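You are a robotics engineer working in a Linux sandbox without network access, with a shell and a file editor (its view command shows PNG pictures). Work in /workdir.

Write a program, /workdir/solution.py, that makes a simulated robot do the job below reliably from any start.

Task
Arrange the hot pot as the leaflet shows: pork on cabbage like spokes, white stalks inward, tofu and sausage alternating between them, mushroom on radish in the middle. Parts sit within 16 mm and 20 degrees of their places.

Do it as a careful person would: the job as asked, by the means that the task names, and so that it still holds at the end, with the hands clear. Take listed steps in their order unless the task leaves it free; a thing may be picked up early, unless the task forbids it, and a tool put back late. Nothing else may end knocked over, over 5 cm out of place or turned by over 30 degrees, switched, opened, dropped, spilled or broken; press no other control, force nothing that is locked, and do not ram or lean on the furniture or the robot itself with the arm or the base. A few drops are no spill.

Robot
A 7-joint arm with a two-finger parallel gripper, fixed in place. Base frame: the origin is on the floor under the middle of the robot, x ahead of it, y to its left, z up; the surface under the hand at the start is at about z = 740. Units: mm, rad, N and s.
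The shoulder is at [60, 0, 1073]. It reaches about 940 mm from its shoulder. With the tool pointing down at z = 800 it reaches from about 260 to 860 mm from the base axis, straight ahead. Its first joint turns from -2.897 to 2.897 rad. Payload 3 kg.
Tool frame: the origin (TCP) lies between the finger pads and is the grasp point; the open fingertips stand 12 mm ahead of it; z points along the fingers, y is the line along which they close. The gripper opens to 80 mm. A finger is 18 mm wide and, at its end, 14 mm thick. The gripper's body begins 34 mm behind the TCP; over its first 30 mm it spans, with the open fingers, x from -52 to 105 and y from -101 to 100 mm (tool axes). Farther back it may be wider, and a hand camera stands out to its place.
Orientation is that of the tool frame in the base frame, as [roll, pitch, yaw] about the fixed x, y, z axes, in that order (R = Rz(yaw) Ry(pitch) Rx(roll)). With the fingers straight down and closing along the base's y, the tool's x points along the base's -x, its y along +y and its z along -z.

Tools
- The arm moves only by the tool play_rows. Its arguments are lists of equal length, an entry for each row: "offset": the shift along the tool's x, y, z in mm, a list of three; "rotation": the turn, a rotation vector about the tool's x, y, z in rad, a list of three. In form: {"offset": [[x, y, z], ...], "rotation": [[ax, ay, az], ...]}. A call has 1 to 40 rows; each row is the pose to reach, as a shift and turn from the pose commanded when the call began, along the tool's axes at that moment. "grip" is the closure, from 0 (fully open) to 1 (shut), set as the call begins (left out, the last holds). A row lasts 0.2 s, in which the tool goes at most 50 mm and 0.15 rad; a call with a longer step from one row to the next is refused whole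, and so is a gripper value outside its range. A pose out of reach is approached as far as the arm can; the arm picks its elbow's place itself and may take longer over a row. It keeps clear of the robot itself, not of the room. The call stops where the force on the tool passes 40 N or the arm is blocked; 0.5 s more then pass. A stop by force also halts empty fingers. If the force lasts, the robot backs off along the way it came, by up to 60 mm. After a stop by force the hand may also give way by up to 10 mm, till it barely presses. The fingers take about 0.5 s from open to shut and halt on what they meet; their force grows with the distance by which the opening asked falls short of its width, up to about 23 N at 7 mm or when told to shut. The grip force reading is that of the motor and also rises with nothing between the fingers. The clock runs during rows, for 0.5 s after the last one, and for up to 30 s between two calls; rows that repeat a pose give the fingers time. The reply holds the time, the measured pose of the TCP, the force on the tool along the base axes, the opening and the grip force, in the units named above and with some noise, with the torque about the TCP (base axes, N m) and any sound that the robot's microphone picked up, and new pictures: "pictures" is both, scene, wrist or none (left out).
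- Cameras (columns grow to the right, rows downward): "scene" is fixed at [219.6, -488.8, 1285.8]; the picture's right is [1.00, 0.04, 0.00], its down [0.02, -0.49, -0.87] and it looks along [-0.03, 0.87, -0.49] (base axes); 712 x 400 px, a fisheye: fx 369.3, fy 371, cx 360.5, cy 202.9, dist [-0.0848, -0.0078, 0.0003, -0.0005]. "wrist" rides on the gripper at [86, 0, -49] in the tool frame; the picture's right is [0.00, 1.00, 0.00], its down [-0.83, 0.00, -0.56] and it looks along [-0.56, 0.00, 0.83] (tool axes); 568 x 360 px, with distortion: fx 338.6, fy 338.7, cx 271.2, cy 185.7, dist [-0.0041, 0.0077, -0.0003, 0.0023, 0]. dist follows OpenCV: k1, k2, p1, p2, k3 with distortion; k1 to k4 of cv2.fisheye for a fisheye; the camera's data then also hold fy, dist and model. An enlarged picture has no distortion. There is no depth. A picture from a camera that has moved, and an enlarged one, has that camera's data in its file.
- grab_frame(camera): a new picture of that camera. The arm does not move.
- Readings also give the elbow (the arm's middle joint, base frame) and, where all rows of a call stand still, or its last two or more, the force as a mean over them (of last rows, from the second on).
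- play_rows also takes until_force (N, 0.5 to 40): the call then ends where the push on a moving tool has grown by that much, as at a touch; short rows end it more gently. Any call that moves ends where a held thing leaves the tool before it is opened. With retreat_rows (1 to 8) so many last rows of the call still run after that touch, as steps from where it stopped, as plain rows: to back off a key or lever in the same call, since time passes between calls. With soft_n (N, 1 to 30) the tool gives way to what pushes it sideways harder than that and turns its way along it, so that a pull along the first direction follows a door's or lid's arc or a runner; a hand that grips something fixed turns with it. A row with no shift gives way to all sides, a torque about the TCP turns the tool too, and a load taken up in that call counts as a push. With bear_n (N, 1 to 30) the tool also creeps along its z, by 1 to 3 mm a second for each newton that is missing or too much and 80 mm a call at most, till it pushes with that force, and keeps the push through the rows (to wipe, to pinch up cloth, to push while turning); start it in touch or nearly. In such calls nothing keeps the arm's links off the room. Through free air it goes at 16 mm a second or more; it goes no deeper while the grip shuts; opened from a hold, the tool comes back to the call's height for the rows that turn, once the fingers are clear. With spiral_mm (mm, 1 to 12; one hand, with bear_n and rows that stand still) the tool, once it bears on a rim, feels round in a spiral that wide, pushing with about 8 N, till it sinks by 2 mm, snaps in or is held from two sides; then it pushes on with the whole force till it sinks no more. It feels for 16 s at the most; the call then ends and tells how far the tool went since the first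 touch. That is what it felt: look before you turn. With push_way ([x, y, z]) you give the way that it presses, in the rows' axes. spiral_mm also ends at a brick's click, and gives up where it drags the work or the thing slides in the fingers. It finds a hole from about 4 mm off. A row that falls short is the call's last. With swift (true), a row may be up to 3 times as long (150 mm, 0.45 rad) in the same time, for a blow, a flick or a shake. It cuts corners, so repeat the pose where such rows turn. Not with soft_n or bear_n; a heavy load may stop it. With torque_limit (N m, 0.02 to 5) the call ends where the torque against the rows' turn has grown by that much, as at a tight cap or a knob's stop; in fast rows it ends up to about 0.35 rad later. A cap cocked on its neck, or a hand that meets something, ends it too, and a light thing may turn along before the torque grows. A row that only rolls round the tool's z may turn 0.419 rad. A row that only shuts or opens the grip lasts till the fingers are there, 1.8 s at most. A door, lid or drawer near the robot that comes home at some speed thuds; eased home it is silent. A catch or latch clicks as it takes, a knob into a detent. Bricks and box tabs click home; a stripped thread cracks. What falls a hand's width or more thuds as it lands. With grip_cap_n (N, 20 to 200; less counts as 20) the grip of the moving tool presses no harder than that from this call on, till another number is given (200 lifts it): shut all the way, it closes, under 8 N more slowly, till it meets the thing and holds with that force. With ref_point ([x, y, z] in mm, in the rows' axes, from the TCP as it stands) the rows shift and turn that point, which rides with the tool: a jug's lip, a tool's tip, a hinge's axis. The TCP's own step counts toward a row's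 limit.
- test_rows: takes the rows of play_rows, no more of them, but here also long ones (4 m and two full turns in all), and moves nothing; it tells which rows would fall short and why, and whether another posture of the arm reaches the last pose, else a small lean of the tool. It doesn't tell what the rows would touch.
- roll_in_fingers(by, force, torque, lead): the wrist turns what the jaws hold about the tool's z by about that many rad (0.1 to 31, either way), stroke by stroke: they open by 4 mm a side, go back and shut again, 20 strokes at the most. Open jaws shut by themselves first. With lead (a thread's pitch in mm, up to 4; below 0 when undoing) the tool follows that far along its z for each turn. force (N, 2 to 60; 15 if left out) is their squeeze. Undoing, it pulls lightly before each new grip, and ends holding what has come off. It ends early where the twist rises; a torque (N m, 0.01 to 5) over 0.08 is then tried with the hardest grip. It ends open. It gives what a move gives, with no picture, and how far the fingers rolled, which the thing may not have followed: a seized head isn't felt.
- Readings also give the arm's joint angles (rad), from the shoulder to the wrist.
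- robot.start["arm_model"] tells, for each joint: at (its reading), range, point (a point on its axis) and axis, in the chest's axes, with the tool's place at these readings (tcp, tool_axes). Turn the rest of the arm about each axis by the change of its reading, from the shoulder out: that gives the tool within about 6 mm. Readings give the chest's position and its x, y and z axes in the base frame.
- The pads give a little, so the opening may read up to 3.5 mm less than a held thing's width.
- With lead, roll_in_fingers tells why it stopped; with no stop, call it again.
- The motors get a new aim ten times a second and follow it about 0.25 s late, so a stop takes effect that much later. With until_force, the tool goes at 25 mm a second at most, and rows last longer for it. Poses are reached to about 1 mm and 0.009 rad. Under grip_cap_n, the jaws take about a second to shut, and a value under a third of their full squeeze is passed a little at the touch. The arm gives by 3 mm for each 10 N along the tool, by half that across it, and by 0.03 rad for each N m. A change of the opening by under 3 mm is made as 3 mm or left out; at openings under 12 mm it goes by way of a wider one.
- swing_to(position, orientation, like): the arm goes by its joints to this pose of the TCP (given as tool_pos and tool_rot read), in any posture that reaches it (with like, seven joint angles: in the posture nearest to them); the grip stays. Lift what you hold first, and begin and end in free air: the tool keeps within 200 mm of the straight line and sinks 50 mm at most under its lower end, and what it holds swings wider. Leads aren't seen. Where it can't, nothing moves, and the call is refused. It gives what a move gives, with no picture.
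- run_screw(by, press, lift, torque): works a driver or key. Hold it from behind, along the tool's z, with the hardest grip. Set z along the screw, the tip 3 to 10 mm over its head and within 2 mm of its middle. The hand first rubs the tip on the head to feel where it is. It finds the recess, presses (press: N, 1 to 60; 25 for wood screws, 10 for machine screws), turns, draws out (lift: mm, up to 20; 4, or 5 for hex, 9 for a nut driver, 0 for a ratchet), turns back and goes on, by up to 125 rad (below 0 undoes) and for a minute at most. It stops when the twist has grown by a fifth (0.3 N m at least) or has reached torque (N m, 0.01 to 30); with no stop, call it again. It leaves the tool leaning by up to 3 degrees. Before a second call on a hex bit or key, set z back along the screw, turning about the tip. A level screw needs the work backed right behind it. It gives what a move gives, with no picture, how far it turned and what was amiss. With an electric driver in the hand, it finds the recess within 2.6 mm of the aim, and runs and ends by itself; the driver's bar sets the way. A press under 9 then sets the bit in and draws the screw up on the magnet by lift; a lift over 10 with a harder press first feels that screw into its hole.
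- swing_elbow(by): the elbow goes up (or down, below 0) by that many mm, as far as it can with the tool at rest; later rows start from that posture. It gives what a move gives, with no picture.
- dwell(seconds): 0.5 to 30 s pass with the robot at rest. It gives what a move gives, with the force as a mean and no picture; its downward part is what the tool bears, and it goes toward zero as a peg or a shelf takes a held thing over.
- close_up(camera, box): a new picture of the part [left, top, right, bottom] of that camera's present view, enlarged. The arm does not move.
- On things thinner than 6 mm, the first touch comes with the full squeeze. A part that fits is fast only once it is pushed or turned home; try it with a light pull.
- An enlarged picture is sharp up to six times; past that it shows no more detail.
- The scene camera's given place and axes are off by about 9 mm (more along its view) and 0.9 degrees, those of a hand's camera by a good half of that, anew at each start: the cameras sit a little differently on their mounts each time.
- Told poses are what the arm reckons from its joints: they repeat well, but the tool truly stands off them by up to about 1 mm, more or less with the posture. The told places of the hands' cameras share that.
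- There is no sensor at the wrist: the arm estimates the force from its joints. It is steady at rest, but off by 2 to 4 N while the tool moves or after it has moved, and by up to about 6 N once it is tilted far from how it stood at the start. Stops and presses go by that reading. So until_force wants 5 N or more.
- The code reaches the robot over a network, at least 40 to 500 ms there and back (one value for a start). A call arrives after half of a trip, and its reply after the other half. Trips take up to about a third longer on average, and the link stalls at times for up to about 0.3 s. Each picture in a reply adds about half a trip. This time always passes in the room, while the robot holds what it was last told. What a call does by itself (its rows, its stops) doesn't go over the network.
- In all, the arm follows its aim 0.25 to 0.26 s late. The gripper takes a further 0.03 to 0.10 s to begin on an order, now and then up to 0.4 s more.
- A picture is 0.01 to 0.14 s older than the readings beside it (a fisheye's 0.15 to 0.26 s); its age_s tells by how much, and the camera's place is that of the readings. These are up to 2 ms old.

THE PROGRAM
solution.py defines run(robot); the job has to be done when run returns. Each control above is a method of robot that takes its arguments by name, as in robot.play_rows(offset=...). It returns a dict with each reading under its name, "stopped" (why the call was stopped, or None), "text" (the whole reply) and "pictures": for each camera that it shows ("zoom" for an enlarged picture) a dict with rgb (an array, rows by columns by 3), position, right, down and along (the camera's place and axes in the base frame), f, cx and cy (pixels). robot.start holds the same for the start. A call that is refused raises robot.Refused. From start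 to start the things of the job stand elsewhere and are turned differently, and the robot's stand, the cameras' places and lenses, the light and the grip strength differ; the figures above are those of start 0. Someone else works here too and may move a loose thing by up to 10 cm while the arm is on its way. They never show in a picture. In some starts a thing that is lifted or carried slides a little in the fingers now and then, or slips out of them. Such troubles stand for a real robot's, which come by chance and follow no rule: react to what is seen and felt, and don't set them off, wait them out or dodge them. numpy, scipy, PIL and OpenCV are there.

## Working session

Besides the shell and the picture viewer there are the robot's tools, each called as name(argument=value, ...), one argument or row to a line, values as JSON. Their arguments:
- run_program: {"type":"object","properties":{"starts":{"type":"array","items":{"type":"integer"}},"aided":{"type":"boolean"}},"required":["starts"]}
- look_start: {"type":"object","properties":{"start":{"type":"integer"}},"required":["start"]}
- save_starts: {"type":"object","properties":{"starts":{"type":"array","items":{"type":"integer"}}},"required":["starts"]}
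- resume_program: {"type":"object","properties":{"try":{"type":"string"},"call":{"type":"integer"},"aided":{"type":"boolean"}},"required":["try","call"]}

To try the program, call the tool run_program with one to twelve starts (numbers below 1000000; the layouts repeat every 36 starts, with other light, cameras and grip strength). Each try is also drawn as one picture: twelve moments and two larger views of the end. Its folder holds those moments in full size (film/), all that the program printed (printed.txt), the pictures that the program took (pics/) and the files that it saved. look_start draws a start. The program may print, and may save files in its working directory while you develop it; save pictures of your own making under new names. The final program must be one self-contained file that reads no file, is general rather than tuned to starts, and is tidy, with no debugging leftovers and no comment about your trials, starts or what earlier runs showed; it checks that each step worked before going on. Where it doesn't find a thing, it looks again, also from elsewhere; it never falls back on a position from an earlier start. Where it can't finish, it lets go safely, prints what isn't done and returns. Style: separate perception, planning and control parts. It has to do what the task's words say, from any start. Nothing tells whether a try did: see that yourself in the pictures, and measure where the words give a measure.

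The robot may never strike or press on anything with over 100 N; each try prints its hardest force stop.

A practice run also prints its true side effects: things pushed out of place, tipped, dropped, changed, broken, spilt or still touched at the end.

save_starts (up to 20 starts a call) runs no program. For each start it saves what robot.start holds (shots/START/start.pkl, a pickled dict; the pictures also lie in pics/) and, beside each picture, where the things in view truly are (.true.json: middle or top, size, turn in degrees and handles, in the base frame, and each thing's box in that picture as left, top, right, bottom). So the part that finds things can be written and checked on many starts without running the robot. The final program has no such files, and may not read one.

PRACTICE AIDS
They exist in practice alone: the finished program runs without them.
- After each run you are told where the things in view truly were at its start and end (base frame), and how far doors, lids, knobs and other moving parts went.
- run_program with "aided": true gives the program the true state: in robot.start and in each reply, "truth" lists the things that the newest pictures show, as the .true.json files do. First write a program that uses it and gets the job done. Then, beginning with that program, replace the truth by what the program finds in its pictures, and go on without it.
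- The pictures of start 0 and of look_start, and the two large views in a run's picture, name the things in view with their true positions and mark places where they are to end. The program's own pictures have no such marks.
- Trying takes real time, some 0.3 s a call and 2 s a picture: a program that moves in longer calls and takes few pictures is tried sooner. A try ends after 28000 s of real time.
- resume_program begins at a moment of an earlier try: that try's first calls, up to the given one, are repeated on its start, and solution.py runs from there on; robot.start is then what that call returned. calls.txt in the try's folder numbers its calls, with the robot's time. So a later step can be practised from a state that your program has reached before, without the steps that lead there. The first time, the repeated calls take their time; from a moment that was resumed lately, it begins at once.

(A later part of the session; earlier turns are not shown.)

```bash
cd /workdir; cat src/e_plan.py
```

```text
# ======================================================================================================
# Planning
# ======================================================================================================

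DOWN = np.diag([-1.0, 1.0, -1.0])
CARRY_Z = 835.0
LEAST_CLEARANCE = 1.2
RELEASE_MARGIN = 2.5


def azimuth(points):
    return np.arctan2(points[..., 1] - SHOULDER[1], points[..., 0] - SHOULDER[0])


def lean_of(hands):
    """The turn that takes a hand from pointing straight down to where it points."""
    back = -hands[..., :3, 2]
    return unit(np.cross(UP, back)) * angle_between(UP, back)[..., None]


def twist_of(hands):
    """About how far the last joint stands from the middle of its range."""
    level = turn(-lean_of(hands)) @ hands[..., :3, :3] @ DOWN
    return wrapped(heading(level) - azimuth(hands[..., :3, 3]) - WRIST_MIDDLE)


def strain(hands):
    """What these poses cost the arm: stretching, folding, twisting and leaning."""
    axis = hands[..., :3, 2]
    flange = hands[..., :3, 3] - WRIST_BACK * axis - SHOULDER
    outward = unit(np.cross(axis, np.cross(flange * (1, 1, 0), axis)))
    reach = np.linalg.norm(flange - WRIST_OFFSET * outward, axis=-1)
    twist, lean = abs(twist_of(hands)), angle_between(axis, -UP)
    cost = (np.maximum(reach - 675, 0) / 14) ** 2 + (np.maximum(250 - reach, 0) / 16) ** 2
    cost = cost + (np.maximum(twist - 2.1, 0) / 0.16) ** 2 + (lean / 0.4) ** 2
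    return cost + 1e3 * ((reach > 715) | (twist > 2.7) | (lean > 1.0))


def discomfort(clearance):
    return (np.maximum(8 - clearance, 0) / 2) ** 2


def trail(waypoints, step, angle):
    """Poses along straight lines through the waypoints. The hand turns the way that its last joint can."""
    poses = []
    for ends in map(np.array, zip(waypoints, waypoints[1:])):
        yaws = twist_of(ends) + azimuth(ends[:, :3, 3]) + WRIST_MIDDLE
        first, last = np.column_stack([ends[:, :3, 3], yaws, lean_of(ends)])
        change = abs(last - first)
        count = max(np.linalg.norm(change[:3]) / step, (change[3] + np.linalg.norm(change[4:])) / angle)
        values = np.linspace(first, last, int(count) + 2)[1:]
        poses.append(pose_of(values[:, :3], turn(values[:, 4:]) @ spin(values[:, 3]) @ DOWN))
    return np.concatenate(poses)


def by_way_of(start, spots, goal):
    """Waypoints from a start to a goal that pass over some spots, with the hand turning evenly on the way."""
    direct = trail([start, goal], 10, 0.05)
    corners = np.array([start[:2, 3], *spots, goal[:2, 3]])
    lengths = np.cumsum(apart(corners[:-1], corners[1:]))
    hands = [direct[int(length / (lengths[-1] + 1) * len(direct))] for length in lengths[:-1]]
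    return [start, *[pose_of([*spot, hand[2, 3]], spin(azimuth(spot) - azimuth(hand[:3, 3])) @ hand[:3, :3])
                     for spot, hand in zip(spots, hands)], goal]


def viewpoint(point, distance, yaw, slant):
    """The pose of the hand whose camera looks at a point, so far off the vertical."""
    rotation = spin(yaw) @ turn([0, CAMERA_SLANT - slant, 0]) @ DOWN
    sight = np.array([-np.sin(CAMERA_SLANT), 0, np.cos(CAMERA_SLANT)])
    return pose_of(point - rotation @ (CAMERA_PLACE + distance * sight), rotation)


def hand_points(gap):
    finger = FINGER + (0, gap / 2, 0)
    return np.vstack([finger, finger * (1, -1, 1), HAND])


def misplacement(piece, pose):
    """By how many mm and by what angle a piece is off a pose."""
    symmetry = piece.kind.symmetry
    yaw = abs(wrapped(heading(piece.pose) - heading(pose), 2 * np.pi / symmetry)) if symmetry else 0
    return np.linalg.norm(piece.centre - pose[:3, 3]), np.hypot(yaw, piece.tilt)


@dataclass
class Goal:
    """The poses that a piece may be laid down in, and by how many mm and what tilt it may miss them."""
    poses: np.ndarray
    play: float
    tilt: float
    lie: np.ndarray  # the turn that takes the piece from upright to the way it is to lie


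@dataclass
class Move:
    """How a piece is taken and laid down. The grasp is the hand's pose in the piece's frame."""
    grasp: np.ndarray
    grips: np.ndarray
    opening: float
    release: float
    pick: np.ndarray
    way_out: np.ndarray
    put: np.ndarray = None

    @property
    def hover(self):
        return raised(self.pick, CARRY_Z, self.way_out)

    def loaded(self, kind):
        """Points on the hand and on the piece that it holds."""
        return np.vstack([hand_points(self.release), apply(np.linalg.inv(self.grasp), kind.solid.middles[::2])])


class Grasps:
    """All the ways to take a piece that are worth a thought, as arrays, with what each costs in itself."""

    def __init__(self, piece, lie):
        kind, solid, rotation = piece.kind, Solid(piece.kind.solid.corners @ lie.T), piece.pose[:3, :3] @ lie.T
        symmetry = kind.symmetry if lie[2, 2] > 0.5 else 1
        yaws = np.arange(4) * np.pi / 2 if symmetry else np.arctan2(*rotation[2, 1::-1]) + np.arange(12) * np.pi / 6
        axes = {yaw: abs(spin(yaw)[:, 1] @ lie).argmax() for yaw in yaws}
        yaws = [yaw for yaw in yaws if kind.grips[axes[yaw]]]
        grid = np.array(list(itertools.product(
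            yaws, np.radians(np.arange(-90, 91, 15)), np.radians([0, -8, 8, -16, 16]),
            (0, -0.5, 0.5, -1, 1) if kind.symmetry == 1 else (0, -1, 1), (0.5, 3, 5, 7.5, 10.5))))
        yaw, lean, roll, along, height = grid.T
        self.axis = np.array([axes[angle] for angle in yaw])
        self.width = kind.solid.size[self.axis] + 1.5
        crosswise = (kind.symmetry == 1) & (self.axis == 1)
        along = along * np.where(crosswise, 18, 4)
        height = height - solid.size[2] / 2 + 9.5 * np.cos(lean) + 8 * abs(np.sin(lean))
        frames = pose_of(rotation=spin(yaw))
        hands = (pose_of(np.column_stack([along, 0 * along, height]),
                         turn(np.outer(roll, (1, 0, 0))) @ turn(np.outer(lean, (0, 1, 0))) @ DOWN) @ pose_of((0, 0, -2.5)))
        self.hands = pose_of(rotation=lie.T) @ frames @ hands
        across = frames[:, :3, 1] @ rotation.T
        self.way = unit(UP - across * across[:, 2:])
        cover = np.ones(len(grid))
        for side in np.multiply.outer((-0.5, 0.5), self.width):
            pad = apply(hands, PAD) + (hands[:, :3, 1] * side[:, None])[:, None]
            pad[..., 1] = 0.8 * side[:, None]
            cover = np.minimum(cover, (solid.distance(np.eye(4), apply(frames, pad)) < 0).mean(axis=1))
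        self.cost = (0.5 / (cover + 0.01) ** 2 + (along / 10) ** 2 + (roll / 0.11) ** 2 + (lean / 0.6) ** 2
                     + 4 * ((kind is PORK) & crosswise)
                     + 1e3 * ((cover < 0.2) | (self.way[:, 2] < 0.6)))
        alike = len(grid) // (symmetry or len(yaws))
        self.family = np.arange(len(grid)) % alike
        self.upright = (lean == 0) & (roll == 0) & (grid[:, 4] == 5)

    def plain(self):
        """The grasps from straight above the piece, each with its width."""
        chosen = self.upright & (self.cost < 1e3)
        return list(zip(self.hands[chosen], self.width[chosen]))


class Planner:
    """Chooses viewpoints, routes, grasps and the way to lay a piece down, so that the hand stays clear."""

    def __init__(self, scene):
        self.scene = scene
        self.rng = np.random.default_rng(0)
        self.refused = []

    def strain(self, hands):
        """The strain, with no hope for poses like those that the arm has refused."""
        cost = strain(hands)
        for pose in self.refused:
            alike = np.sum(hands[..., :3, :3] * pose[:3, :3], axis=(-1, -2)) > 1 + 2 * np.cos(0.2)
            cost = cost + 1e3 * (alike & (apart(hands[..., :3, 3], pose[:3, 3]) < 30))
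        return cost

    def clearance(self, hands, points, pieces, horizon=10):
        return self.scene.distance(apply(hands, points), pieces, horizon=horizon).min(axis=-1)

    def room(self, hands, points, pieces):
        """The clearance to the sides: being just above what a piece lies on is no lack of room."""
        return self.clearance(shifted(hands, 4 * UP), points, pieces)

    def hazard(self, points):
        """How bad it would be if a piece came down under each point."""
        cramped = (np.maximum(abs(apart(points, SHOULDER) - 500) - 130, 0) / 70) ** 2
        beyond_rim = apart(points, self.scene.pot[:3, 3]) - POT_RADIUS
        at_rim = ramp(abs(beyond_rim), 55, 30)
        at_handle = ramp(np.minimum(*[apart(points, handle) for handle in self.scene.handles()]), 90, 50)
        at_leaflet = ramp(LEAFLET.distance(self.scene.leaflet, points * (1, 1, 0) + TABLE_Z * UP), 70, 30)
        at_edge = ramp(self.scene.inside_counter(points), 110, 30)
        return 1 + (beyond_rim < 0) + 4 * at_rim * (1 + cramped) + 10 * at_handle + 4 * at_leaflet + 25 * at_edge ** 2

    def safest_detour(self, start, goal):
        """The spots to carry a piece by, so that it passes over nothing that it could not be got back from."""
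        middle = self.scene.pot[:2, 3]
        gates = [[middle + way * (POT_RADIUS + 55), middle + way * (POT_RADIUS - 55)] for way in circle(1, 36)]
        detours = [[], [middle], *gates, *[gate[::-1] for gate in gates]]

        def cost(detour):
            corners = np.array([start[:2, 3], *detour, goal[:2, 3]])
            steps = np.linspace(corners[:-1], corners[1:], 30)
            return self.hazard(np.dstack([steps, 0 * steps[..., 0]])).mean(axis=0) @ apart(corners[:-1], corners[1:])

        return min(detours, key=cost)

    def routes(self, start, goal, points, pieces, loaded=False):
        """Clear routes between two poses, the lowest first."""
        enough = self.clearance(np.array([start, goal]), points, pieces, 15).min() - 1
        detours = ([self.safest_detour(start, goal)] if loaded else []) + [[], [self.scene.pot[:2, 3]]]
        for z, detour in itertools.product((0, 890, 980, 1080), detours):
            route = [raised(pose, z) for pose in by_way_of(start, detour, goal)][z == 0:] + [goal] * (z > 0)
            if self.clearance(trail([start, *route], 12, 0.1), points, pieces, 15).min() >= enough:
                yield route

    def viewpoints(self, point, distance, start, earlier, subject=None):
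        """Poses from which to look at a point, best first: unhindered, near at hand and unlike the earlier views."""
        options = np.array(list(itertools.product((1, 1.25, 1.5), np.arange(20) * np.pi / 10, (0.3, 0.55, 0.8, 1.0))))
        hands = np.array([viewpoint(point, distance * far, yaw, slant) for far, yaw, slant in options])
        sights = unit(apply(hands, CAMERA_PLACE[None])[:, 0] - point)
        ring = point + np.column_stack([circle(18, 8), np.zeros(8)])
        if subject is not None:
            ring = apply(subject.pose, subject.kind.solid.top[::6])
        rays = ring[:, None] + np.multiply.outer(sights, np.arange(12, 90, 4.0)).transpose(0, 2, 1)[:, None]
        hidden = (self.scene.distance(rays, self.scene.besides(subject), horizon=4).min(axis=2) < 3).mean(axis=1)
        cost = (strain(hands) + 12 * hidden + 6 * (options[:, 0] - 1) + ((options[:, 2] - 0.5) / 0.25) ** 2
                + 0.8 * abs(twist_of(hands) - twist_of(start)) + 0.3 * twist_of(hands) ** 2
                + 1e3 * (self.clearance(hands, hand_points(80), self.scene.pieces, 30) < 22))
        for view in earlier:
            cost += (np.maximum(0.75 - angle_between(sights, view.eye - point), 0) / 0.14) ** 2
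        return [hands[k] for k in np.argsort(cost) if cost[k] < 1e3]

    def goal_at(self, place, base):
        """The goal of a place, drawn part of the way toward where the piece under it lies."""
        pose, count = place.pose(self.scene.pot), place.kind.symmetry or 12
        if base:
            top = base.centre + UP * base.kind.solid.depth(base.pose)
            pose = shifted(pose, (top - pose[:3, 3] + UP * place.kind.solid.size[2] / 2) * (0.4, 0.4, 1))
        return Goal(pose @ pose_of(rotation=spin(np.arange(count) * 2 * np.pi / count)), 7.5, 0.2, np.eye(3))

    def awkwardness(self, piece, spots, others):
        """How hard it would be to take a piece from these spots, for want of room or of reach."""
        from_pot = apart(spots, self.scene.pot[:3, 3])
        walls = [np.maximum(POT_FLOOR_RADIUS - from_pot, from_pot - POT_RADIUS - 10), self.scene.inside_counter(spots),
                 LEAFLET.distance(self.scene.leaflet, spots) - 50,
                 *[apart(spots, handle) - 50 for handle in self.scene.handles()]]
        rooms = walls + [apart(spots, other.centre) - other.kind.solid.radius for other in others]
        lack = np.maximum(45 + piece.kind.solid.radius - np.array(rooms), 0) / 10
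        return (lack ** 4).sum(axis=0) ** 0.5 + ((apart(spots, SHOULDER) - 530) / 130) ** 4

    def goal_aside(self, piece, upright=True):
        """A free, level spot within easy reach where the piece shows well, with any heading."""
        others = self.scene.besides(piece)
        spots = plan_grid(self.scene.counter, (-480, 481), (-160, 161), 0, 16).reshape(-1, 3)
        spots = np.vstack([spots + UP * z for z in (TABLE_Z, TABLE_Z + BOARD.size[2])])
        rings = np.array([(*xy, 0) for share in (0.1, 0.55, 1) for xy in circle(share * (piece.kind.solid.radius + 12), 12)])
        level = (self.scene.distance(spots[:, None] + rings - UP, horizon=4) < 0).all(axis=1)
        level &= (self.scene.distance(spots[:, None] + rings + 3 * UP, others, horizon=4) > 2).all(axis=1)
        surface = np.full(len(spots), "wood", object)
        for board, colour in zip(self.scene.boards, BOARD_COLOURS):
            surface[BOARD.distance(board, spots) < 1] = colour
        by_pot = ramp(apart(spots, self.scene.pot[:3, 3]), 360, 260) + (surface == "wood")
        cost = (self.awkwardness(piece, spots, others) + by_pot * (1.5 + 8 * (piece.tilt > 1))
                + 7 * (surface == piece.kind.blends)
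                + apart(spots, piece.centre) / 200 + 20 * (apart(spots, piece.centre) < 40) + 1e3 * ~level)
        lie = np.eye(3) if upright else piece.lie
        spot = spots[cost.argmin()] + UP * piece.kind.solid.depth(lie)
        return Goal(pose_of(spot, spin(np.arange(12) * np.pi / 6) @ lie), 10, 0.5 if upright else 0.1, lie)

    def laid(self, solid, aims, changes):
        """The poses of a piece held just above its aims, changed by (x, y, yaw, tilt, tilt)."""
        rotations = turn(changes[:, [3, 4, 2]] * (1, 1, 0)) @ spin(changes[:, 2]) @ aims[..., :3, :3]
        lift = 1 + solid.depth(rotations) - solid.depth(aims)
        return pose_of(aims[..., :3, 3] + np.column_stack([changes[:, :2], lift]), rotations)

    def put_cost(self, kind, grasp, release, goal, aims, changes, others):
        poses = self.laid(kind.solid, aims, changes)
        hands, points = poses @ grasp, hand_points(release)
        shift, tilt = np.linalg.norm(changes[:, :2], axis=1), np.linalg.norm(changes[:, 3:], axis=1)
        cost = self.strain(hands) + strain(raised(hands, CARRY_Z)) + 1e3 * ((shift > goal.play) | (tilt > goal.tilt))
        cost += 3 * (shift / goal.play) ** 2 + 6 * (tilt / goal.tilt) ** 2 + (changes[:, 2] / 0.05) ** 2 * (kind.symmetry > 0)
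        sane = cost < 1e3
        if sane.any():
            cost[sane] += discomfort(self.room(hands[sane], points, others))
            cost[sane] += 10 * np.maximum(2.5 - self.clearance(hands[sane], points[::2], others), 0)
            cost[sane] += discomfort(self.room(shifted(poses[sane], 3 * UP), kind.solid.middles, others)) / 2
        return cost

    def rough_put(self, kind, grasp, release, goal, others):
        """The cost, aim and changes of the best among a few ways to lay down a piece that is held like this."""
        lean = lean_of(goal.poses @ grasp)
        inward = unit(self.scene.pot[:2, 3] - goal.poses[:, :2, 3]) * 0.7 * goal.play
        righting = -unit(lean[:, :2]) * np.minimum(np.linalg.norm(lean, axis=1), 0.8 * goal.tilt)[:, None]
        none = np.zeros((len(lean), 1))
        changes = np.vstack([np.hstack([inward * shift, none, righting * right])
                             for shift, right in ((0, 0), (1, 0), (0, 1))])
        aims = np.tile(goal.poses, (3, 1, 1))
        costs = self.put_cost(kind, grasp, release, goal, aims, changes, others)
        return costs.min(), aims[costs.argmin()], changes[costs.argmin()]

    def fine_put(self, kind, grasp, release, goal, aim, changes, others):
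        """The best pose of the hand for laying a piece down at an aim, or None if there is no clear one."""
        population = changes + self.rng.normal(size=(20, 5)) * (2, 2, 0.05, 0.05, 0.05)
        population[0] = changes
        best, score = evolve(lambda x: -self.put_cost(kind, grasp, release, goal, aim, x, others), population, 14, self.rng)
        pose = self.laid(kind.solid, aim, best[None])[0]
        path = trail([raised(pose @ grasp, CARRY_Z), pose @ grasp], 4, 0.1)
        clear = min(self.clearance(path, hand_points(release), others).min(),
                    self.clearance(path @ np.linalg.inv(grasp), kind.solid.middles, others).min() + 1)
        return pose @ grasp if clear >= LEAST_CLEARANCE and score > -1e3 else None

    def picks(self, piece, grasps, chosen, others):
        """For the chosen grasps: what taking the piece costs, and the best opening to come with."""
        hands = piece.pose @ grasps.hands[chosen]
        costs, openings = np.full(len(chosen), np.inf), np.zeros(len(chosen))
        for width, margin in itertools.product(np.unique(grasps.width[chosen]), (7, 3.5)):
            points = hand_points(width + 2 * margin)
            some = np.nonzero((grasps.width[chosen] == width) & (costs > discomfort(margin)))[0]
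            if len(some):
                cost = discomfort(margin) + discomfort(self.room(hands[some], points, others))
                cost[self.clearance(hands[some], points, others + [piece]) < LEAST_CLEARANCE + 0.5] = np.inf
                openings[some[cost < costs[some]]] = width + 2 * margin
                costs[some] = np.minimum(costs[some], cost)
        return costs, openings

    def moves(self, piece, goal):
        """Clear ways to take a piece to a goal, about the best first."""
        kind, others = piece.kind, self.scene.besides(piece)
        grasps = Grasps(piece, goal.lie)
        picks = piece.pose @ grasps.hands
        hovers = raised(picks, CARRY_Z, grasps.way)
        costs = grasps.cost + strain(picks) + strain(hovers)
        hopes = costs + np.min([2 * strain(aim @ grasps.hands).clip(max=12) for aim in goal.poses], axis=0)
        order = np.argsort(hopes)[:min((hopes < 1e3).sum(), 4800)]
        for batch in (order[k:k + 800] for k in range(0, len(order), 800)):
            extras, openings = self.picks(piece, grasps, batch, others)
            puts, options = {}, []
            for k, extra, opening in sorted(zip(batch, extras, openings), key=lambda o: hopes[o[0]] + o[1]):
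                if np.isfinite(extra) and (grasps.family[k] in puts or len(puts) < 60):
                    release = grasps.width[k] + 2 * RELEASE_MARGIN
                    if grasps.family[k] not in puts:
                        puts[grasps.family[k]] = self.rough_put(kind, grasps.hands[k], release, goal, others)[0]
                    options.append((costs[k] + extra + puts[grasps.family[k]], puts[grasps.family[k]], k, opening, release))
            for _, _, k, opening, release in sorted(option for option in options if option[1] < 60)[:40]:
                path = trail([hovers[k], picks[k]], 4, 0.1)
                clear = min(self.clearance(path, hand_points(opening), others + [piece]).min(),
                            self.clearance(path, hand_points(grasps.width[k]), others).min())
                if clear >= LEAST_CLEARANCE and self.strain(picks[k]) < 1e3:
                    grips = np.array(kind.grips[grasps.axis[k]]) + kind.taper * grasps.hands[k, 0, 3]
                    yield Move(grasps.hands[k], grips, opening, release, picks[k], grasps.way[k])

    def finish(self, kind, move, goal, others):
        """Works out where the hand lets go in this move. Tells whether there is a clear way."""
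        _, aim, changes = self.rough_put(kind, move.grasp, move.release, goal, others)
        move.put = self.fine_put(kind, move.grasp, move.release, goal, aim, changes, others)
        return move.put is not None

    def hindrance(self, piece, others, grasps):
        """How much room even the best of these grasps lacks for each finger and the hand, and how awkward the spot is."""
        cost = np.zeros(len(grasps))
        for k, (grasp, width) in enumerate(grasps):
            gaps = self.scene.distance(apply(piece.pose @ grasp, hand_points(width + 7)) + 3 * UP, others, horizon=6)
            cost[k] = sum(6 - part.min() for part in np.split(gaps, [len(FINGER), 2 * len(FINGER)]))
        return min(cost, default=0) + 0.2 * self.awkwardness(piece, piece.centre, others)

    def slides(self, piece):
        """The shifts that a piece can be drawn by without running into things or off what it lies on."""
        solid, others = piece.kind.solid, self.scene.besides(piece)
        shifts = layers(*[(circle(length, 12), 0) for length in (15, 30, 50)])
        swept = apply(piece.pose, solid.middles) + 3 * UP + np.multiply.outer(np.linspace(0, 1, 9), shifts)[:, :, None]
        gaps = self.scene.distance(swept, others, horizon=2).min(axis=2)
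        loose = self.scene.unrest(solid, shifted(piece.pose, np.vstack([0 * UP, shifts])), others)[1]
        return shifts[(gaps.min(axis=0) > gaps[0] - 2.5) & (self.scene.inside_counter(piece.centre + shifts) > 45)
                      & ((loose[1:] < loose[0] + 3) | (0.2 < piece.tilt < 1.35))]

    def remedies(self, piece):
        """What to draw by how much, as (piece, shift), so that a piece can be taken. The most helpful comes first."""
        others, grasps = self.scene.besides(piece), [] if piece.on_edge else Grasps(piece, piece.lie).plain()
        near = [other for other in others if apart(other.centre, piece.centre) < other.kind.solid.radius + 60]
        before, options = self.hindrance(piece, near, grasps), []
        for shift in self.slides(piece):
            backward = -shift @ piece.pose[:3, 2] * piece.on_edge
            toppling = backward if piece.times_drawn < 4 else abs(backward)
            options.append((before - self.hindrance(piece.moved(shift), others, grasps) + toppling + 1, piece, shift))
        for other in near:
            rest = [third for third in near if third is not other]
            if self.hindrance(piece, rest, grasps) < before - 2 and not self.scene.lying_on(other):
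                options += [(before - self.hindrance(piece, [other.moved(shift), *rest], grasps) - 2, other, shift)
                            for shift in self.slides(other)]
        options = [(gain - 0.03 * np.linalg.norm(shift), mover, shift) for gain, mover, shift in options]
        options.sort(key=lambda option: 2 * option[1].times_drawn - option[0])
        return [(mover, shift) for gain, mover, shift in options if gain > 1]

    def presses(self, piece, shift):
        """Poses in which the shut fingertips bear on a piece's top and can draw it by a shift, best first."""
        solid, others, points = piece.kind.solid, self.scene.besides(piece), hand_points(0)
        spots = apply(piece.pose, np.vstack([np.zeros(3), solid.top[::5] * (0.8, 0.8, 0)])) + UP * (solid.radius + 15)
        tangent = spin(azimuth(piece.centre))[:, 1]
        rotations = [turn(tangent * lean) @ spin(yaw) @ DOWN
                     for lean in (0, -0.25, 0.25, -0.5, 0.5, -0.7) for yaw in np.arange(24) * np.pi / 12]
        hands = np.array([pose_of(spot - 12 * rotation[:, 2], rotation) for spot in spots for rotation in rotations])
        for _ in range(8):
            hands[:, 2, 3] -= solid.distance(piece.pose, apply(hands, points[points[:, 2] > 7])).min(axis=1)
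        clearance = np.minimum(*[self.clearance(ends, points, others) for ends in (hands, shifted(hands, shift))])
        costs = (strain(hands) + (apart(apply(hands, [(0, 0, 12)])[:, 0], piece.centre) / 8) ** 2
                 + discomfort(clearance) + 1e3 * (clearance < LEAST_CLEARANCE))
        for hand in hands[np.argsort(costs)[:min(12, np.sum(costs < 1e3))]]:
            path = trail([raised(hand, CARRY_Z), hand, shifted(hand, shift), raised(shifted(hand, shift), CARRY_Z)], 4, 0.1)
            if self.clearance(path, points, others).min() >= LEAST_CLEARANCE:
                yield hand
```

```bash
cd /workdir; cat src/f_control.py src/g_job.py
```

```text
# ======================================================================================================
# Control
# ======================================================================================================

LIGHT_PUSH = (2.3, 6.5)


class Setback(Exception):
    """A step did not work out."""


def pose_gap(pose, others):
    """By how many mm the hand at one pose is off other poses."""
    marks = [(0, 0, 0), (40, 0, 0), (0, 40, 0)]
    return np.linalg.norm(apply(pose, marks) - apply(others, marks), axis=-1).max(axis=-1)


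class Arm:
    """Moves the hand, works the fingers and takes pictures, and checks each time what came of it."""

    def __init__(self, robot):
        self.robot, self.reading = robot, robot.start
        self.mount = None
        self.asked = 80.0
        self.way_out = UP

    @property
    def pose(self):
        return tool_pose(self.reading)

    @property
    def squeezes(self):
        return self.reading["gripper_force"] > 0.5

    @property
    def elbow_sags(self):
        return abs(self.reading["joint angles"][2]) > 0.9

    def call(self, control, **arguments):
        try:
            self.reading = control(**arguments)
        except self.robot.Refused as refusal:
            raise Setback(f"a move was refused ({refusal})") from None

    def rows(self, poses):
        steps = np.linalg.inv(self.pose) @ poses
        turns = [np.zeros(3)]
        for vector in Rotation.from_matrix(steps[:, :3, :3]).as_rotvec():
            alike = vector + np.outer((0, -2 * np.pi, 2 * np.pi), unit(vector))
            turns.append(alike[np.linalg.norm(alike - turns[-1], axis=1).argmin()])
        return {"offset": steps[:, :3, 3].tolist(), "rotation": np.array(turns[1:]).tolist()}

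    def can_follow(self, route):
        try:
            return "would fall short" not in self.robot.test_rows(**self.rows(trail([self.pose, *route], 130, 0.6)))
        except self.robot.Refused:
            return False

    def play(self, route, step, **options):
        """Plays a route until it ends or something stops it. Returns the poses that are left."""
        poses = trail([self.pose, *route], step, 0.13)
        for first in range(0, len(poses), 20):
            batch = poses[first:first + 20]
            self.call(self.robot.play_rows, **self.rows(batch), **options)
            misses = pose_gap(self.pose, batch)
            if self.reading["stopped"] or misses[-1] > 15:
                return list(poses[first + misses.argmin():])
        return []

    def follow(self, route, opening=None, step=40, slack=10, check=None, **options):
        """Goes along a route, setting the fingers on the way. Where a load stirs, it is checked before going on."""
        goal = route[-1]
        if opening is not None and opening != self.asked:
            self.asked, options["grip"] = opening, 1 - opening / 80
        for _ in range(10):
            route = self.play(route, step, **options)
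            if not route or "left the tool" not in (self.reading["stopped"] or ""):
                break
            if check:
                check()
        if pose_gap(self.pose, goal) > slack:
            raise Setback(f"the hand ended {pose_gap(self.pose, goal):.0f} mm short ({self.reading['stopped']})")

    def descend(self, pose, way_out, slack, check=None):
        """Comes down to a pose slowly, and stops at a touch."""
        self.way_out = way_out
        self.follow([shifted(pose, 22 * way_out)], step=5, slack=8, check=check, until_force=7)
        self.follow([pose], step=3, slack=slack, check=check, until_force=7)

    def drag(self, pose, shift):
        """Feels down to about a pose, and shifts the hand in short steps, bearing lightly. Returns how far it got."""
        self.descend(shifted(pose, 3 * UP), UP, slack=3)
        idle, gone = self.reading["ft_force"][2], 0.0
        while gone < 1 and self.pose[2, 3] > pose[2, 3] - 8:
            push = self.reading["ft_force"][2] - idle
            if push < LIGHT_PUSH[0] or push > LIGHT_PUSH[1]:
                step = UP * (-0.8 if push < LIGHT_PUSH[0] else 0.8)
            else:
                step = 5 * unit(shift)
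                gone += 5 / np.linalg.norm(shift)
            if self.play([shifted(self.pose, step)], 3, until_force=9) or self.pose[2, 3] > pose[2, 3] + 8:
                break
        return shift * gone

    def rise(self, check=None):
        """Goes back up the way the hand came down."""
        if self.pose[2, 3] < CARRY_Z - 10:
            self.follow([raised(self.pose, CARRY_Z, self.way_out)], step=15, check=check)

    def stand(self, **options):
        self.call(self.robot.play_rows, offset=[[0, 0, 0]], rotation=[[0, 0, 0]], **options)

    def set_fingers(self, opening):
        self.asked = opening
        self.stand(grip=1 - opening / 80)
        if self.reading["stopped"] or not (self.squeezes or abs(self.reading["finger_gap"] - opening) < 1):
            self.stand()

    def lift_elbow(self):
        """Moves near the base let the elbow sink to one side. Undoing that needs free air all round."""
        self.call(self.robot.swing_to, position=self.reading["tool_pos"], orientation=self.reading["tool_rot"],
                  like=[float(azimuth(self.pose[:3, 3])), 0, 0, 2.1, 0, 1, 0])

    def view(self):
        self.stand(pictures="wrist")
        view = View(self.reading["pictures"]["wrist"], self.pose, self.reading["finger_gap"])
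        if self.mount is not None:
            view.correct(self.mount)
            view.mask_fingers()
        return view


# ======================================================================================================
# The job
# ======================================================================================================

MOST_TRIES = 20
MOST_SEARCHES = 10
MOST_SURVEYS = 8
HIGH_Z = 1080.0


class Cook:
    """Fills the leaflet's places in its order. Every step starts from what was last seen, so mishaps are mended."""

    def __init__(self, robot):
        self.arm = Arm(robot)
        self.scene = self.finder = self.planner = None
        self.needs_survey, self.needs_check = True, True
        self.surveys = self.searches = 0
        self.tries = Counter()

    # -------------------------------------------------------------------------------------------- looking

    def view_from_above(self, point, distance, yaw, slant):
        """A view from so high up that nothing on the counter is in the way."""
        self.arm.follow([viewpoint(np.asarray(point, float), distance, yaw, slant)], 80, slack=60)
        return self.arm.view()

    def find_pot(self):
        """The pot's middle and four views of it from all round."""
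        ahead = azimuth(self.arm.pose[:3, 3])
        for bearing in ahead + np.array([0, -0.5, -1.0, 0.5, -1.5, 1.0]):
            point = SHOULDER * (1, 1, 0) + (500 * np.cos(bearing), 500 * np.sin(bearing), 765)
            centre = spot_pot(self.view_from_above(point, 480, bearing, 0.49))
            if centre is not None:
                centre = spot_pot(self.view_from_above((*centre, 770), 430, azimuth(centre), 0.18))
            if centre is not None:
                return centre, [self.view_from_above((*centre, 770), 435, azimuth(centre) + yaw, slant)
                                for yaw, slant in ((-1.3, 0.52), (0, 0.18), (1.5, 0.52), (3.1, 0.26))]
        raise Setback("the pot is not to be seen")

    def survey(self):
        """Finds the pot, the camera's true place on the hand, the furniture and the food."""
        self.surveys += 1
        if self.scene:
            self.stand_back()
        self.arm.follow([raised(self.arm.pose, HIGH_Z + 40)], 80)
        centre, pot_views = self.find_pot()
        counter = self.scene.counter if self.scene else pot_pose(pot_views, Palette(pot_views), centre)
        others = [self.view_from_above(apply(counter, [(x, y, 15)])[0], 430, heading(counter) + np.pi / 2, slant)
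                  for x, y, slant in ((350, -90, 0.26), (350, 100, 0.52), (0, 200, 0.52),
                                      (-350, 100, 0.52), (-350, -90, 0.26))]
        calibration = calibrate(pot_views, others, centre)
        if calibration is None:
            raise Setback("the views of the pot do not agree")
        self.arm.mount, centre = calibration
        views = pot_views + others
        for view in views:
            view.correct(self.arm.mount)
            view.mask_fingers()
        palette = Palette(views)
        for view in views:
            palette.classify(view)
        pot = pot_pose(pot_views, palette, centre)
        self.scene = self.scene or Scene(pot, find_borders(views, pot))
        self.scene.move_pot(pot)
        self.finder, self.planner = Finder(self.scene, palette), Planner(self.scene)
        self.finder.find_furniture(views)
        self.finder.discover(views, self.scene.counter[:3, 3], (640, 400))
        self.needs_survey = False

    def route(self, start, goal, points, pieces, before=(), after=(), loaded=False):
        """A clear route that the arm can follow, with what comes before and after it, or None."""
        routes = itertools.islice(self.planner.routes(start, goal, points, pieces, loaded), 2 + loaded)
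        return next((route for route in routes if self.arm.can_follow([*before, *route, *after])), None)

    def stand_back(self):
        """Takes the hand high above the pot, and the elbow up."""
        self.arm.rise()
        middle = self.scene.pot[:3, 3]
        goal = pose_of([*middle[:2], HIGH_Z], spin(azimuth(middle) + WRIST_MIDDLE) @ DOWN)
        route = self.route(self.arm.pose, goal, hand_points(80), self.scene.pieces)
        self.arm.follow(route or [raised(self.arm.pose, HIGH_Z), goal], 80, slack=60)
        if self.arm.elbow_sags:
            self.arm.lift_elbow()

    def watch_pot(self, view):
        if self.surveys < MOST_SURVEYS and self.finder.pot_has_moved(view):
            self.needs_survey = True
            raise Setback("the pot has moved")

    def watch_pieces(self, view, around, pieces):
        for piece in pieces:
            if apart(piece.centre, around) < 90 and piece.alarms < 2 and self.finder.has_moved(piece, view):
                piece.alarms += 1
                self.scene.doubt(piece)
                raise Setback(f"a piece of {piece.kind.name} has moved")

    def look(self, point, distance, reach, wanted=None):
        """Looks at a point from two sides and takes in what is around it."""
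        views = []
        for _ in range(2):
            hands = self.planner.viewpoints(point, distance, self.arm.pose, views, wanted)[:24]
            routes = (self.route(self.arm.pose, hand, hand_points(80), self.scene.pieces) for hand in hands)
            route = next((route for route in routes if route), None)
            if route is None:
                self.stand_back()
                raise Setback("there is no place to look from")
            self.arm.follow(route, 80)
            views.append(self.arm.view())
            self.watch_pot(views[-1])
        self.finder.update(views, point, reach, wanted)
        return views

    def inspect(self, piece):
        return self.look(piece.centre, 220, 80, piece)

    def search(self):
        """Looks for missing pieces where one was last seen, and then all over the counter."""
        self.searches += 1
        start = self.scene.pot[:3, 3] if self.scene.lost_at is None else self.scene.lost_at
        start = np.array([*start[:2], TABLE_Z + 15])
        points = apply(self.scene.counter, list(itertools.product((-450, -240, 0, 240, 450), (-100, 100), [15])))
        for point in [start, *sorted(points, key=lambda point: apart(point, start))]:
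            if self.scene.incomplete:
                self.look(point, 330, 170)
        self.scene.lost_at = None
        self.needs_survey = self.scene.incomplete or self.searches % 3 == 0

    # ------------------------------------------------------------------------------------------- carrying

    def choose(self, piece, goal):
        """The best move that the arm can make all through, with the route to its beginning, or None."""
        self.planner.refused = []
        others, start = self.scene.besides(piece), self.arm.pose
        for move in itertools.islice(self.planner.moves(piece, goal), 25):
            if not self.planner.finish(piece.kind, move, goal, others):
                continue
            route = self.route(start, move.hover, hand_points(80), self.scene.pieces, after=[move.pick, move.hover])
            if route is None:
                self.planner.refused.append(move.pick)
            elif self.route(move.hover, raised(move.put, CARRY_Z), move.loaded(piece.kind), others,
                            route, [move.put], loaded=True):
                return move, route
            else:
                self.planner.refused.append(move.put)
        return None

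    def check_load(self, piece, move):
        """Makes sure that a piece is in the fingers and notes how it lies there. Returns the view without it."""
        view = self.arm.view()
        grasp = self.finder.in_hand(piece.kind, view, move.grasp)
        if grasp is None and not self.arm.squeezes:
            self.let_go(piece, move)
            raise Setback(f"the {piece.kind.name} has slipped out")
        if grasp is not None:
            move.grasp = grasp
        view.mask(apply(view.tool @ np.linalg.inv(move.grasp), piece.kind.solid.corners), 10)
        return view

    def take(self, piece, move):
        self.arm.descend(move.pick, move.way_out, slack=4)
        for grip in move.grips:
            self.arm.set_fingers(grip)
            if self.arm.squeezes:
                return
            self.arm.set_fingers(move.release)
        self.scene.doubt(piece)
        raise Setback(f"the fingers closed on no {piece.kind.name}")

    def bring(self, piece, move, goal):
        """Lifts a piece that is held and brings it down to its goal."""
        others, planned = self.scene.besides(piece), move.grasp
        check = functools.partial(self.check_load, piece, move)
        self.arm.rise(check)
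        if not self.arm.squeezes:
            check()
        route = self.route(self.arm.pose, raised(move.put, CARRY_Z), move.loaded(piece.kind), others,
                           after=[move.put], loaded=True)
        if route is None:
            raise Setback(f"there is no way on with the {piece.kind.name}")
        self.arm.follow(route, check=check)
        view = check()
        self.watch_pot(view)
        self.watch_pieces(view, move.put[:3, 3], others)
        if move.grasp is not planned:
            if not (self.planner.finish(piece.kind, move, goal, others)
                    and self.arm.can_follow([raised(move.put, CARRY_Z), move.put])):
                raise Setback(f"the {piece.kind.name} has slid too far in the fingers")
            self.arm.follow([raised(move.put, CARRY_Z)], check=check)
        self.arm.descend(move.put, UP, slack=7, check=check)

    def bring_back(self, piece, move):
        """Brings a piece that is held back down to where it lay."""
        check = functools.partial(self.check_load, piece, move)
        self.arm.rise(check)
        move.pick = shifted(piece.pose @ move.grasp, UP)
        routes = self.planner.routes(self.arm.pose, move.hover, move.loaded(piece.kind), self.scene.besides(piece), True)
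        self.arm.follow(next(routes, [move.hover]), check=check)
        self.arm.descend(move.pick, move.way_out, slack=np.inf, check=check)

    def let_go(self, piece, move):
        if self.arm.asked < move.release:
            self.arm.set_fingers(move.release)
            piece.pose = self.scene.lowered(piece, self.arm.pose @ np.linalg.inv(move.grasp))
            self.scene.doubt(piece)

    def carry(self, piece, goal, views):
        """Takes a piece to a goal, after a last look from just above it. Tells whether there was a way to try."""
        choice = self.choose(piece, goal)
        if choice is None:
            return False
        move, route = choice
        self.arm.follow(route, move.opening)
        view = self.arm.view()
        self.watch_pieces(view, piece.centre, self.scene.pieces)
        shift = self.finder.refine(piece, [*views, view])
        move.pick = shifted(move.pick, shift * (np.linalg.norm(shift) < 4))
        try:
            self.take(piece, move)
            self.bring(piece, move, goal)
            piece.setbacks = 0
        except Setback:
            piece.setbacks += 1
            if self.arm.asked < move.release:
                self.bring_back(piece, move)
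            raise
        finally:
            self.let_go(piece, move)
            self.arm.rise()
        return True

    def set_aside(self, piece, views):
        """Lays a piece upright on a free spot or, if it is on its side and that can't be done, as it lies."""
        ways = (True, False) if piece.tilt > 1 and not piece.on_edge else (True,)
        done = any(self.carry(piece, self.planner.goal_aside(piece, upright), views) for upright in ways)
        piece.times_aside += done
        return done

    def draw(self, piece, shift):
        """Draws a piece along with the fingertips on its top. Tells whether there was a way to try."""
        for hand in itertools.islice(self.planner.presses(piece, shift), 3):
            route = self.route(self.arm.pose, raised(hand, CARRY_Z), hand_points(80), self.scene.pieces,
                               after=[hand, shifted(hand, shift)])
            if route:
                piece.times_drawn += 1
                self.scene.doubt(piece)
                try:
                    self.arm.follow(route, 0)
                    piece.pose = shifted(piece.pose, self.arm.drag(hand, shift))
                finally:
                    self.arm.rise()
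                return True
        return False

    # ------------------------------------------------------------------------------------------- deciding

    def occupant(self, place):
        """The piece that sits rightly at a place, or None. What has been hard to mend may use more of the margin."""
        if place is None or place.base and not self.occupant(place.base):
            return None
        limits = (11, 0.2) if self.tries[place] < 4 else (14.5, 0.31)
        pose = place.pose(self.scene.pot)
        return next((piece for piece in self.scene.pieces
                     if piece.kind is place.kind and np.less(misplacement(piece, pose), limits).all()), None)

    def spare(self, kind):
        settled = [self.occupant(place) for place in PLACES]
        return [piece for piece in self.scene.pieces if piece.kind is kind and piece not in settled]

    def next_place(self):
        return next((place for place in PLACES if not self.occupant(place) and self.tries[place] < MOST_TRIES
                     and self.spare(place.kind) and (not place.base or self.occupant(place.base))), None)

    def intruder(self, place, piece):
        """The other piece that most likely leaves the fingers no room at a place, or None."""
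        homes = {self.occupant(home): home.pose(self.scene.pot) for home in PLACES}
        misses = {other: misplacement(other, homes[other])[0] if other in homes else np.inf
                  for other in self.scene.besides(piece) if apart(other.centre, place.pose(self.scene.pot)[:3, 3]) < 75}
        return max((other for other in misses if misses[other] > 6), key=misses.get, default=None)

    def loosen(self, piece, depth):
        """Makes room round a piece that can't be taken, by drawing it or a neighbour along or taking that away."""
        piece.setbacks += 1
        if piece.setbacks % 4 and any(self.draw(*remedy) for remedy in self.planner.remedies(piece)[:10]):
            return
        near = [other for other in self.scene.besides(piece)
                if apart(other.centre, piece.centre) < piece.kind.solid.radius + 45]
        if near and depth:
            self.clear_away(min(near, key=lambda other: apart(other.centre, piece.centre) + 20 * other.setbacks), depth - 1)

    def clear_away(self, piece, depth=1):
        piece = (self.scene.lying_on(piece) + [piece])[0]
        views = self.inspect(piece)
        if piece in self.scene.pieces and not self.set_aside(piece, views):
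            self.loosen(piece, depth)

    def fill(self, place):
        """Does the next thing that helps to fill a place."""
        self.tries[place] += 1
        pose, base = place.pose(self.scene.pot), self.occupant(place.base)
        piece = min(self.spare(place.kind), key=lambda piece: (
            apart(piece.centre, pose[:3, 3]) + 300 * (piece.setbacks + piece.tilt) - 500 * self.scene.in_pot(piece)))
        in_the_way = self.scene.lying_on(piece) + [
            other for other in self.scene.besides(piece) if other is not base
            and place.kind.solid.distance(pose, apply(other.pose, other.kind.solid.middles) - 4 * UP).min() < 2]
        if in_the_way:
            return self.clear_away(in_the_way[0])
        views = self.inspect(piece)
        if piece not in self.scene.pieces or self.occupant(place):
            return
        if self.carry(piece, self.planner.goal_at(place, base), views):
            return
        intruder = self.intruder(place, piece)
        if not piece.setbacks:
            piece.setbacks += 1
            self.stand_back()
        elif intruder and piece.times_aside > (piece.tilt > 1):
            piece.times_aside = 0
            self.clear_away(intruder)
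        elif not self.set_aside(piece, views):
            self.loosen(piece, 1)

    def step(self):
        """Does what is due next. Tells whether there was anything."""
        if self.needs_survey and self.surveys < MOST_SURVEYS:
            self.survey()
        elif self.scene is None:
            return False
        elif self.arm.elbow_sags:
            self.stand_back()
        elif self.scene.doubted:
            piece = self.scene.doubted.pop()
            if piece in self.scene.pieces:
                self.inspect(piece)
        elif (self.scene.incomplete and self.searches < MOST_SEARCHES
              and (self.scene.lost_at is not None or not self.next_place())):
            self.search()
        elif self.next_place():
            self.needs_check = True
            self.fill(self.next_place())
        elif self.needs_check:
            self.look(self.scene.pot[:3, 3] + 25 * UP, 340, 140)
            self.needs_check = False
        else:
            return False
        return True


def run(robot):
    cook = Cook(robot)
    for _ in range(len(PLACES) * MOST_TRIES * 2):
        try:
            if not cook.step():
                break
        except Setback as setback:
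            print(f"Trying again: {setback}.")
    if cook.scene is None:
        print("Not done: nothing was arranged, because the pot was not found.")
        return
    with contextlib.suppress(Setback):
        cook.stand_back()
    undone = [str(place) for place in PLACES if not cook.occupant(place)]
    print("Not done: " + ", ".join(undone) + "." if undone else "The hot pot is arranged.")
```

```bash
cd /workdir; cat dev/x_slip.py dev/wrap.py dev/rl.py dev/v.py; cat runs/019_start9/printed.txt | tail -30
```

```text
_f0 = Arm.follow; _rg = np.random.default_rng(int(_time.time()) % 1000)
def _f1(s, route, opening=None, step=40, slack=10, check=None, **o):
    c = _ST['cook']
    if check is not None and step == 40 and _sys._getframe(1).f_code.co_name == 'bring' and apart(s.pose[:3, 3], route[-1][:3, 3]) > 60 and _ST.get('drops', 0) < 6 and _rg.random() < 0.35:
        _ST['drops'] = _ST.get('drops', 0) + 1
        T = trail([s.pose, *route], 8, 0.1); r = apart(T[:, :3, 3], c.scene.pot[:3, 3])
        k = _rg.choice(np.nonzero(r < max(200, r.min() + 1))[0])
        _f0(s, list(T[:k + 1][::-1][::4][::-1]), check=check)
        a = s.asked; s.stand(grip=1 - min(a + 12, 80) / 80); s.stand(grip=1 - a / 80); _l('  DROPPED at r %.0f' % r[k], s.pose[:3, 3])
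        check()
    return _f0(s, route, opening, step, slack, check, **o)
Arm.follow = _f1


# ---- development logging
import pickle as _pk, sys as _sys, time as _time, traceback as _tb
_LOG = open('log.txt', 'w', buffering=1); _V = []; _ST = {}
def _l(*a): print('%6.1f' % _ST['cook'].arm.reading['time_s'] if 'cook' in _ST else '', *a, file=_LOG)
np.set_printoptions(suppress=True, precision=1, linewidth=200)
def _p(p): return '%s(%.0f,%.0f,%.0f y%.0f t%.0f q%.2f)' % (p.kind.name[:3], *p.centre, np.degrees(heading(p.pose)), np.degrees(p.tilt), p.quality)
def _hook(cls, name, after, before=None):
    f = getattr(cls, name)
    def g(self, *a, **k):
        b = before(self, *a, **k) if before else None
        try: r = f(self, *a, **k)
        except Setback as e:
            if not getattr(e, 'told', 0): e.told = 1; _l('SETBACK', name, e)
            raise
        after(self, r, b, *a, **k); return r
    setattr(cls, name, g)
def _snap():
    S = _ST['cook'].scene
    return None if S is None else [(p.kind.name, p.pose.copy(), p.quality, p.seen_closely) for p in S.pieces]
class _Spy:
    def __init__(s, r): s._r = r
    def __getattr__(s, n):
        f = getattr(s._r, n)
        if n in ('start', 'Refused'): return f
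        def g(**k):
            _ST['calls'] = _ST.get('calls', 0) + 1
            r = f(**k); _ST['reply'] = r
            if n == 'test_rows' and 'would fall short' in r: _l('  test_rows no:', str(r['would fall short'])[:200])
            if n in ('play_rows', 'swing_to') and r['stopped']: _l('  STOPPED', r['stopped'], r['ft_force'])
            if n in ('play_rows', 'swing_to') and 'sound' in r['text']: _l('  SOUND', [x for x in r['text'].split('\n') if 'sound' in x])
            if n == 'swing_to': _l('  elbow', r['joint angles'])
            return r
        return g
def _view(self, v, b):
    r = _ST['reply']; v.n = len(_V)
    _V.append(dict(pic={k: x for k, x in r['pictures']['wrist'].items() if k != 'rgb'}, jpg=cv2.imencode('.png', r['pictures']['wrist']['rgb'])[1], tool=v.tool, gap=v.gap, truth=r.get('truth'), pieces=_snap(), by=_sys._getframe(2).f_code.co_name, call=_ST['calls'], move=_ST.get('move')))
_hook(Arm, 'view', _view)
_hook(Arm, 'set_fingers', lambda s, r, b, w: _l('  fingers %.1f -> %.1f %.1fN' % (w, s.reading['finger_gap'], s.reading['gripper_force'])))
_hook(Arm, 'descend', lambda s, r, b, p, *a, **k: _l('  down', (s.pose - p)[:3, 3], 'F', s.reading['ft_force'], 'grip', s.reading['finger_gap'], s.reading['gripper_force'], 'q3 %.1f' % s.reading['joint angles'][2]))
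_hook(Arm, 'follow', lambda *a, **k: None)
def _upd(s, r, b, views, around, reach, wanted=None):
    out = []
    for p in s.scene.pieces:
        if p not in b: out.append('+' + _p(p))
        elif p is wanted or np.linalg.norm(p.centre - b[p][:3, 3]) > 3 or angle_between(p.pose[:3, 2], b[p][:3, 2]) > .2: out.append(('*' if p is wanted else '~') + _p(p) + 'd%.0f' % np.linalg.norm(p.centre - b[p][:3, 3]))
    out += ['-' + _p(p) for p in b if p not in s.scene.pieces]
    _l('  look', [v.n for v in views], *out)
_hook(Finder, 'update', _upd, lambda s, *a, **k: {p: p.pose.copy() for p in s.scene.pieces})
_hook(Finder, 'refine', lambda s, r, b, p, vs: np.linalg.norm(r) > 2 and _l('  refine', vs[-1].n, r))
_hook(Finder, 'in_hand', lambda s, r, b, k, v, g: r is g or _l('  IN HAND', v.n, None if r is None else (np.linalg.inv(r) - np.linalg.inv(g))[:3, 3], _ST['cook'].arm.reading['gripper_force']))
_hook(Cook, 'survey', lambda s, r, b: _l('bearings', s.arm.mount[:3], s.arm.mount[3:] * 57.3, s.scene.pot[:2, 3], round(np.degrees(heading(s.scene.pot)), 1), *map(_p, s.scene.pieces)))
_hook(Cook, 'fill', lambda *a: None, lambda s, place: _l('FILL', place, 'try', s.tries[place], 'call', _ST['calls'], 'cpu %.0f' % _time.process_time()))
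_hook(Cook, 'search', lambda *a: None, lambda s: _l('SEARCH', [k.name for k in KINDS if s.scene.lacking(k)]))
def _ch(s, r, b, p, goal):
    if r is None: return _l('  no move', _p(p), 'play', goal.play, goal.tilt)
    m = r[0]; _ST['move'] = (p.kind.name, m.grasp.copy(), m.put.copy()); T = m.put @ np.linalg.inv(m.grasp)
    _l('  move' + ' ASIDE' * (goal.play == 10), 'g', m.grasp[:3, 3], 'op %.0f lean %.0f/%.0f tw %.1f/%.1f' % (m.opening, np.degrees(np.linalg.norm(lean_of(m.pick))), np.degrees(np.linalg.norm(lean_of(m.put))), twist_of(m.pick), twist_of(m.put)), 'to', T[:3, 3], 'r %.0f' % apart(m.pick[:3, 3], SHOULDER))
_hook(Cook, 'choose', _ch)
for _n in ('take', 'bring', 'look', 'watch_pot', 'watch_pieces', 'check_load', 'step'): _hook(Cook, _n, lambda *a, **k: None)
_init = Cook.__init__
def _i(s, robot): _init(s, robot); _ST['cook'] = s
Cook.__init__ = _i
_run = run
def run(robot):
    try: _run(_Spy(robot))
    except Exception: _tb.print_exc(); _l(_tb.format_exc())
    c = _ST['cook']; S = c.scene
    if S is not None:
        _l('END cpu %.0f' % _time.process_time(), *map(_p, S.pieces))
        _pk.dump(dict(views=_V, mount=c.arm.mount, palette=c.finder.palette.__dict__, scene={k: x for k, x in S.__dict__.items() if k not in ('pieces', 'doubted')}, end=_snap()), open('log.pkl', 'wb'))
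    else: _pk.dump(dict(views=_V), open('log.pkl', 'wb'))
_hook(Cook, 'bring_back', lambda *a: None, lambda *a: _l('  BRING BACK'))
_hook(Cook, 'clear_away', lambda *a: None, lambda s, p, *a: _l('  CLEAR', _p(p)))
def _pr(s, r, b, p, sh): _l('  drag', sh, r, (s.pose - p)[:3, 3], 'F', s.reading['ft_force'])
_hook(Arm, 'drag', _pr)
_hook(Cook, 'draw', lambda s, r, b, p, sh: _l('  DRAW', r, b, sh), lambda s, p, sh: _p(p))
_hook(Cook, 'loosen', lambda *a: None, lambda s, p, d: _l('  LOOSEN', _p(p), d))
from lib import *
K={k.name:k for k in KINDS}
class Run:
    def __init__(s,d):
        d=sorted(glob.glob('/workdir/runs/'+d))[-1];s.d=d;s.D=D=pickle.load(open(d+'/log.pkl','rb'));s.L=D['views']
        s.P=Palette.__new__(Palette);s.P.__dict__=D['palette'];s.S=Scene(D['scene']['pot'],{});s.S.__dict__.update(D['scene']);s.F=Finder(s.S,s.P)
    def view(s,n):
        l=s.L[n];v=View(dict(l['pic'],rgb=cv2.imdecode(l['jpg'],1)),l['tool'],l['gap']);v.correct(s.D['mount']);v.mask_fingers();return v
    def at(s,n):
        s.S.pieces=[Piece(K[k],T.copy(),q,c) for k,T,q,c in (s.L[n]['pieces'] or [] if n<len(s.L) else s.D['end'])];return s.S.pieces
    def drawn(s,n,m=None):
        v=s.view(n);im=v.rgb.copy()
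        for p in s.at(n if m is None else m): draw(im,v,p.kind.solid,p.pose)
        cv2.putText(im,str(n),(5,20),0,.6,(0,0,255),2);return im
from rl import *
ims=[]
for a in sys.argv[1:]:
    d,ns=a.split(':');R=Run(d)
    for n in eval('['+ns+']'): ims.append(R.drawn(n,min(n+1,len(R.L))))
sheet(ims,3 if len(ims)>4 else 2)
Trying again: the radish has slipped out.
Trying again: the cabbage has slipped out.
Trying again: the cabbage has slipped out.
Trying again: the tofu has slipped out.
Trying again: a piece of pork has moved.
Trying again: a piece of pork has moved.
Trying again: the cabbage has slipped out.
Trying again: the cabbage has slipped out.
Trying again: the pork has slipped out.
Trying again: a piece of sausage has moved.
Trying again: a piece of sausage has moved.
The hot pot is arranged.
```

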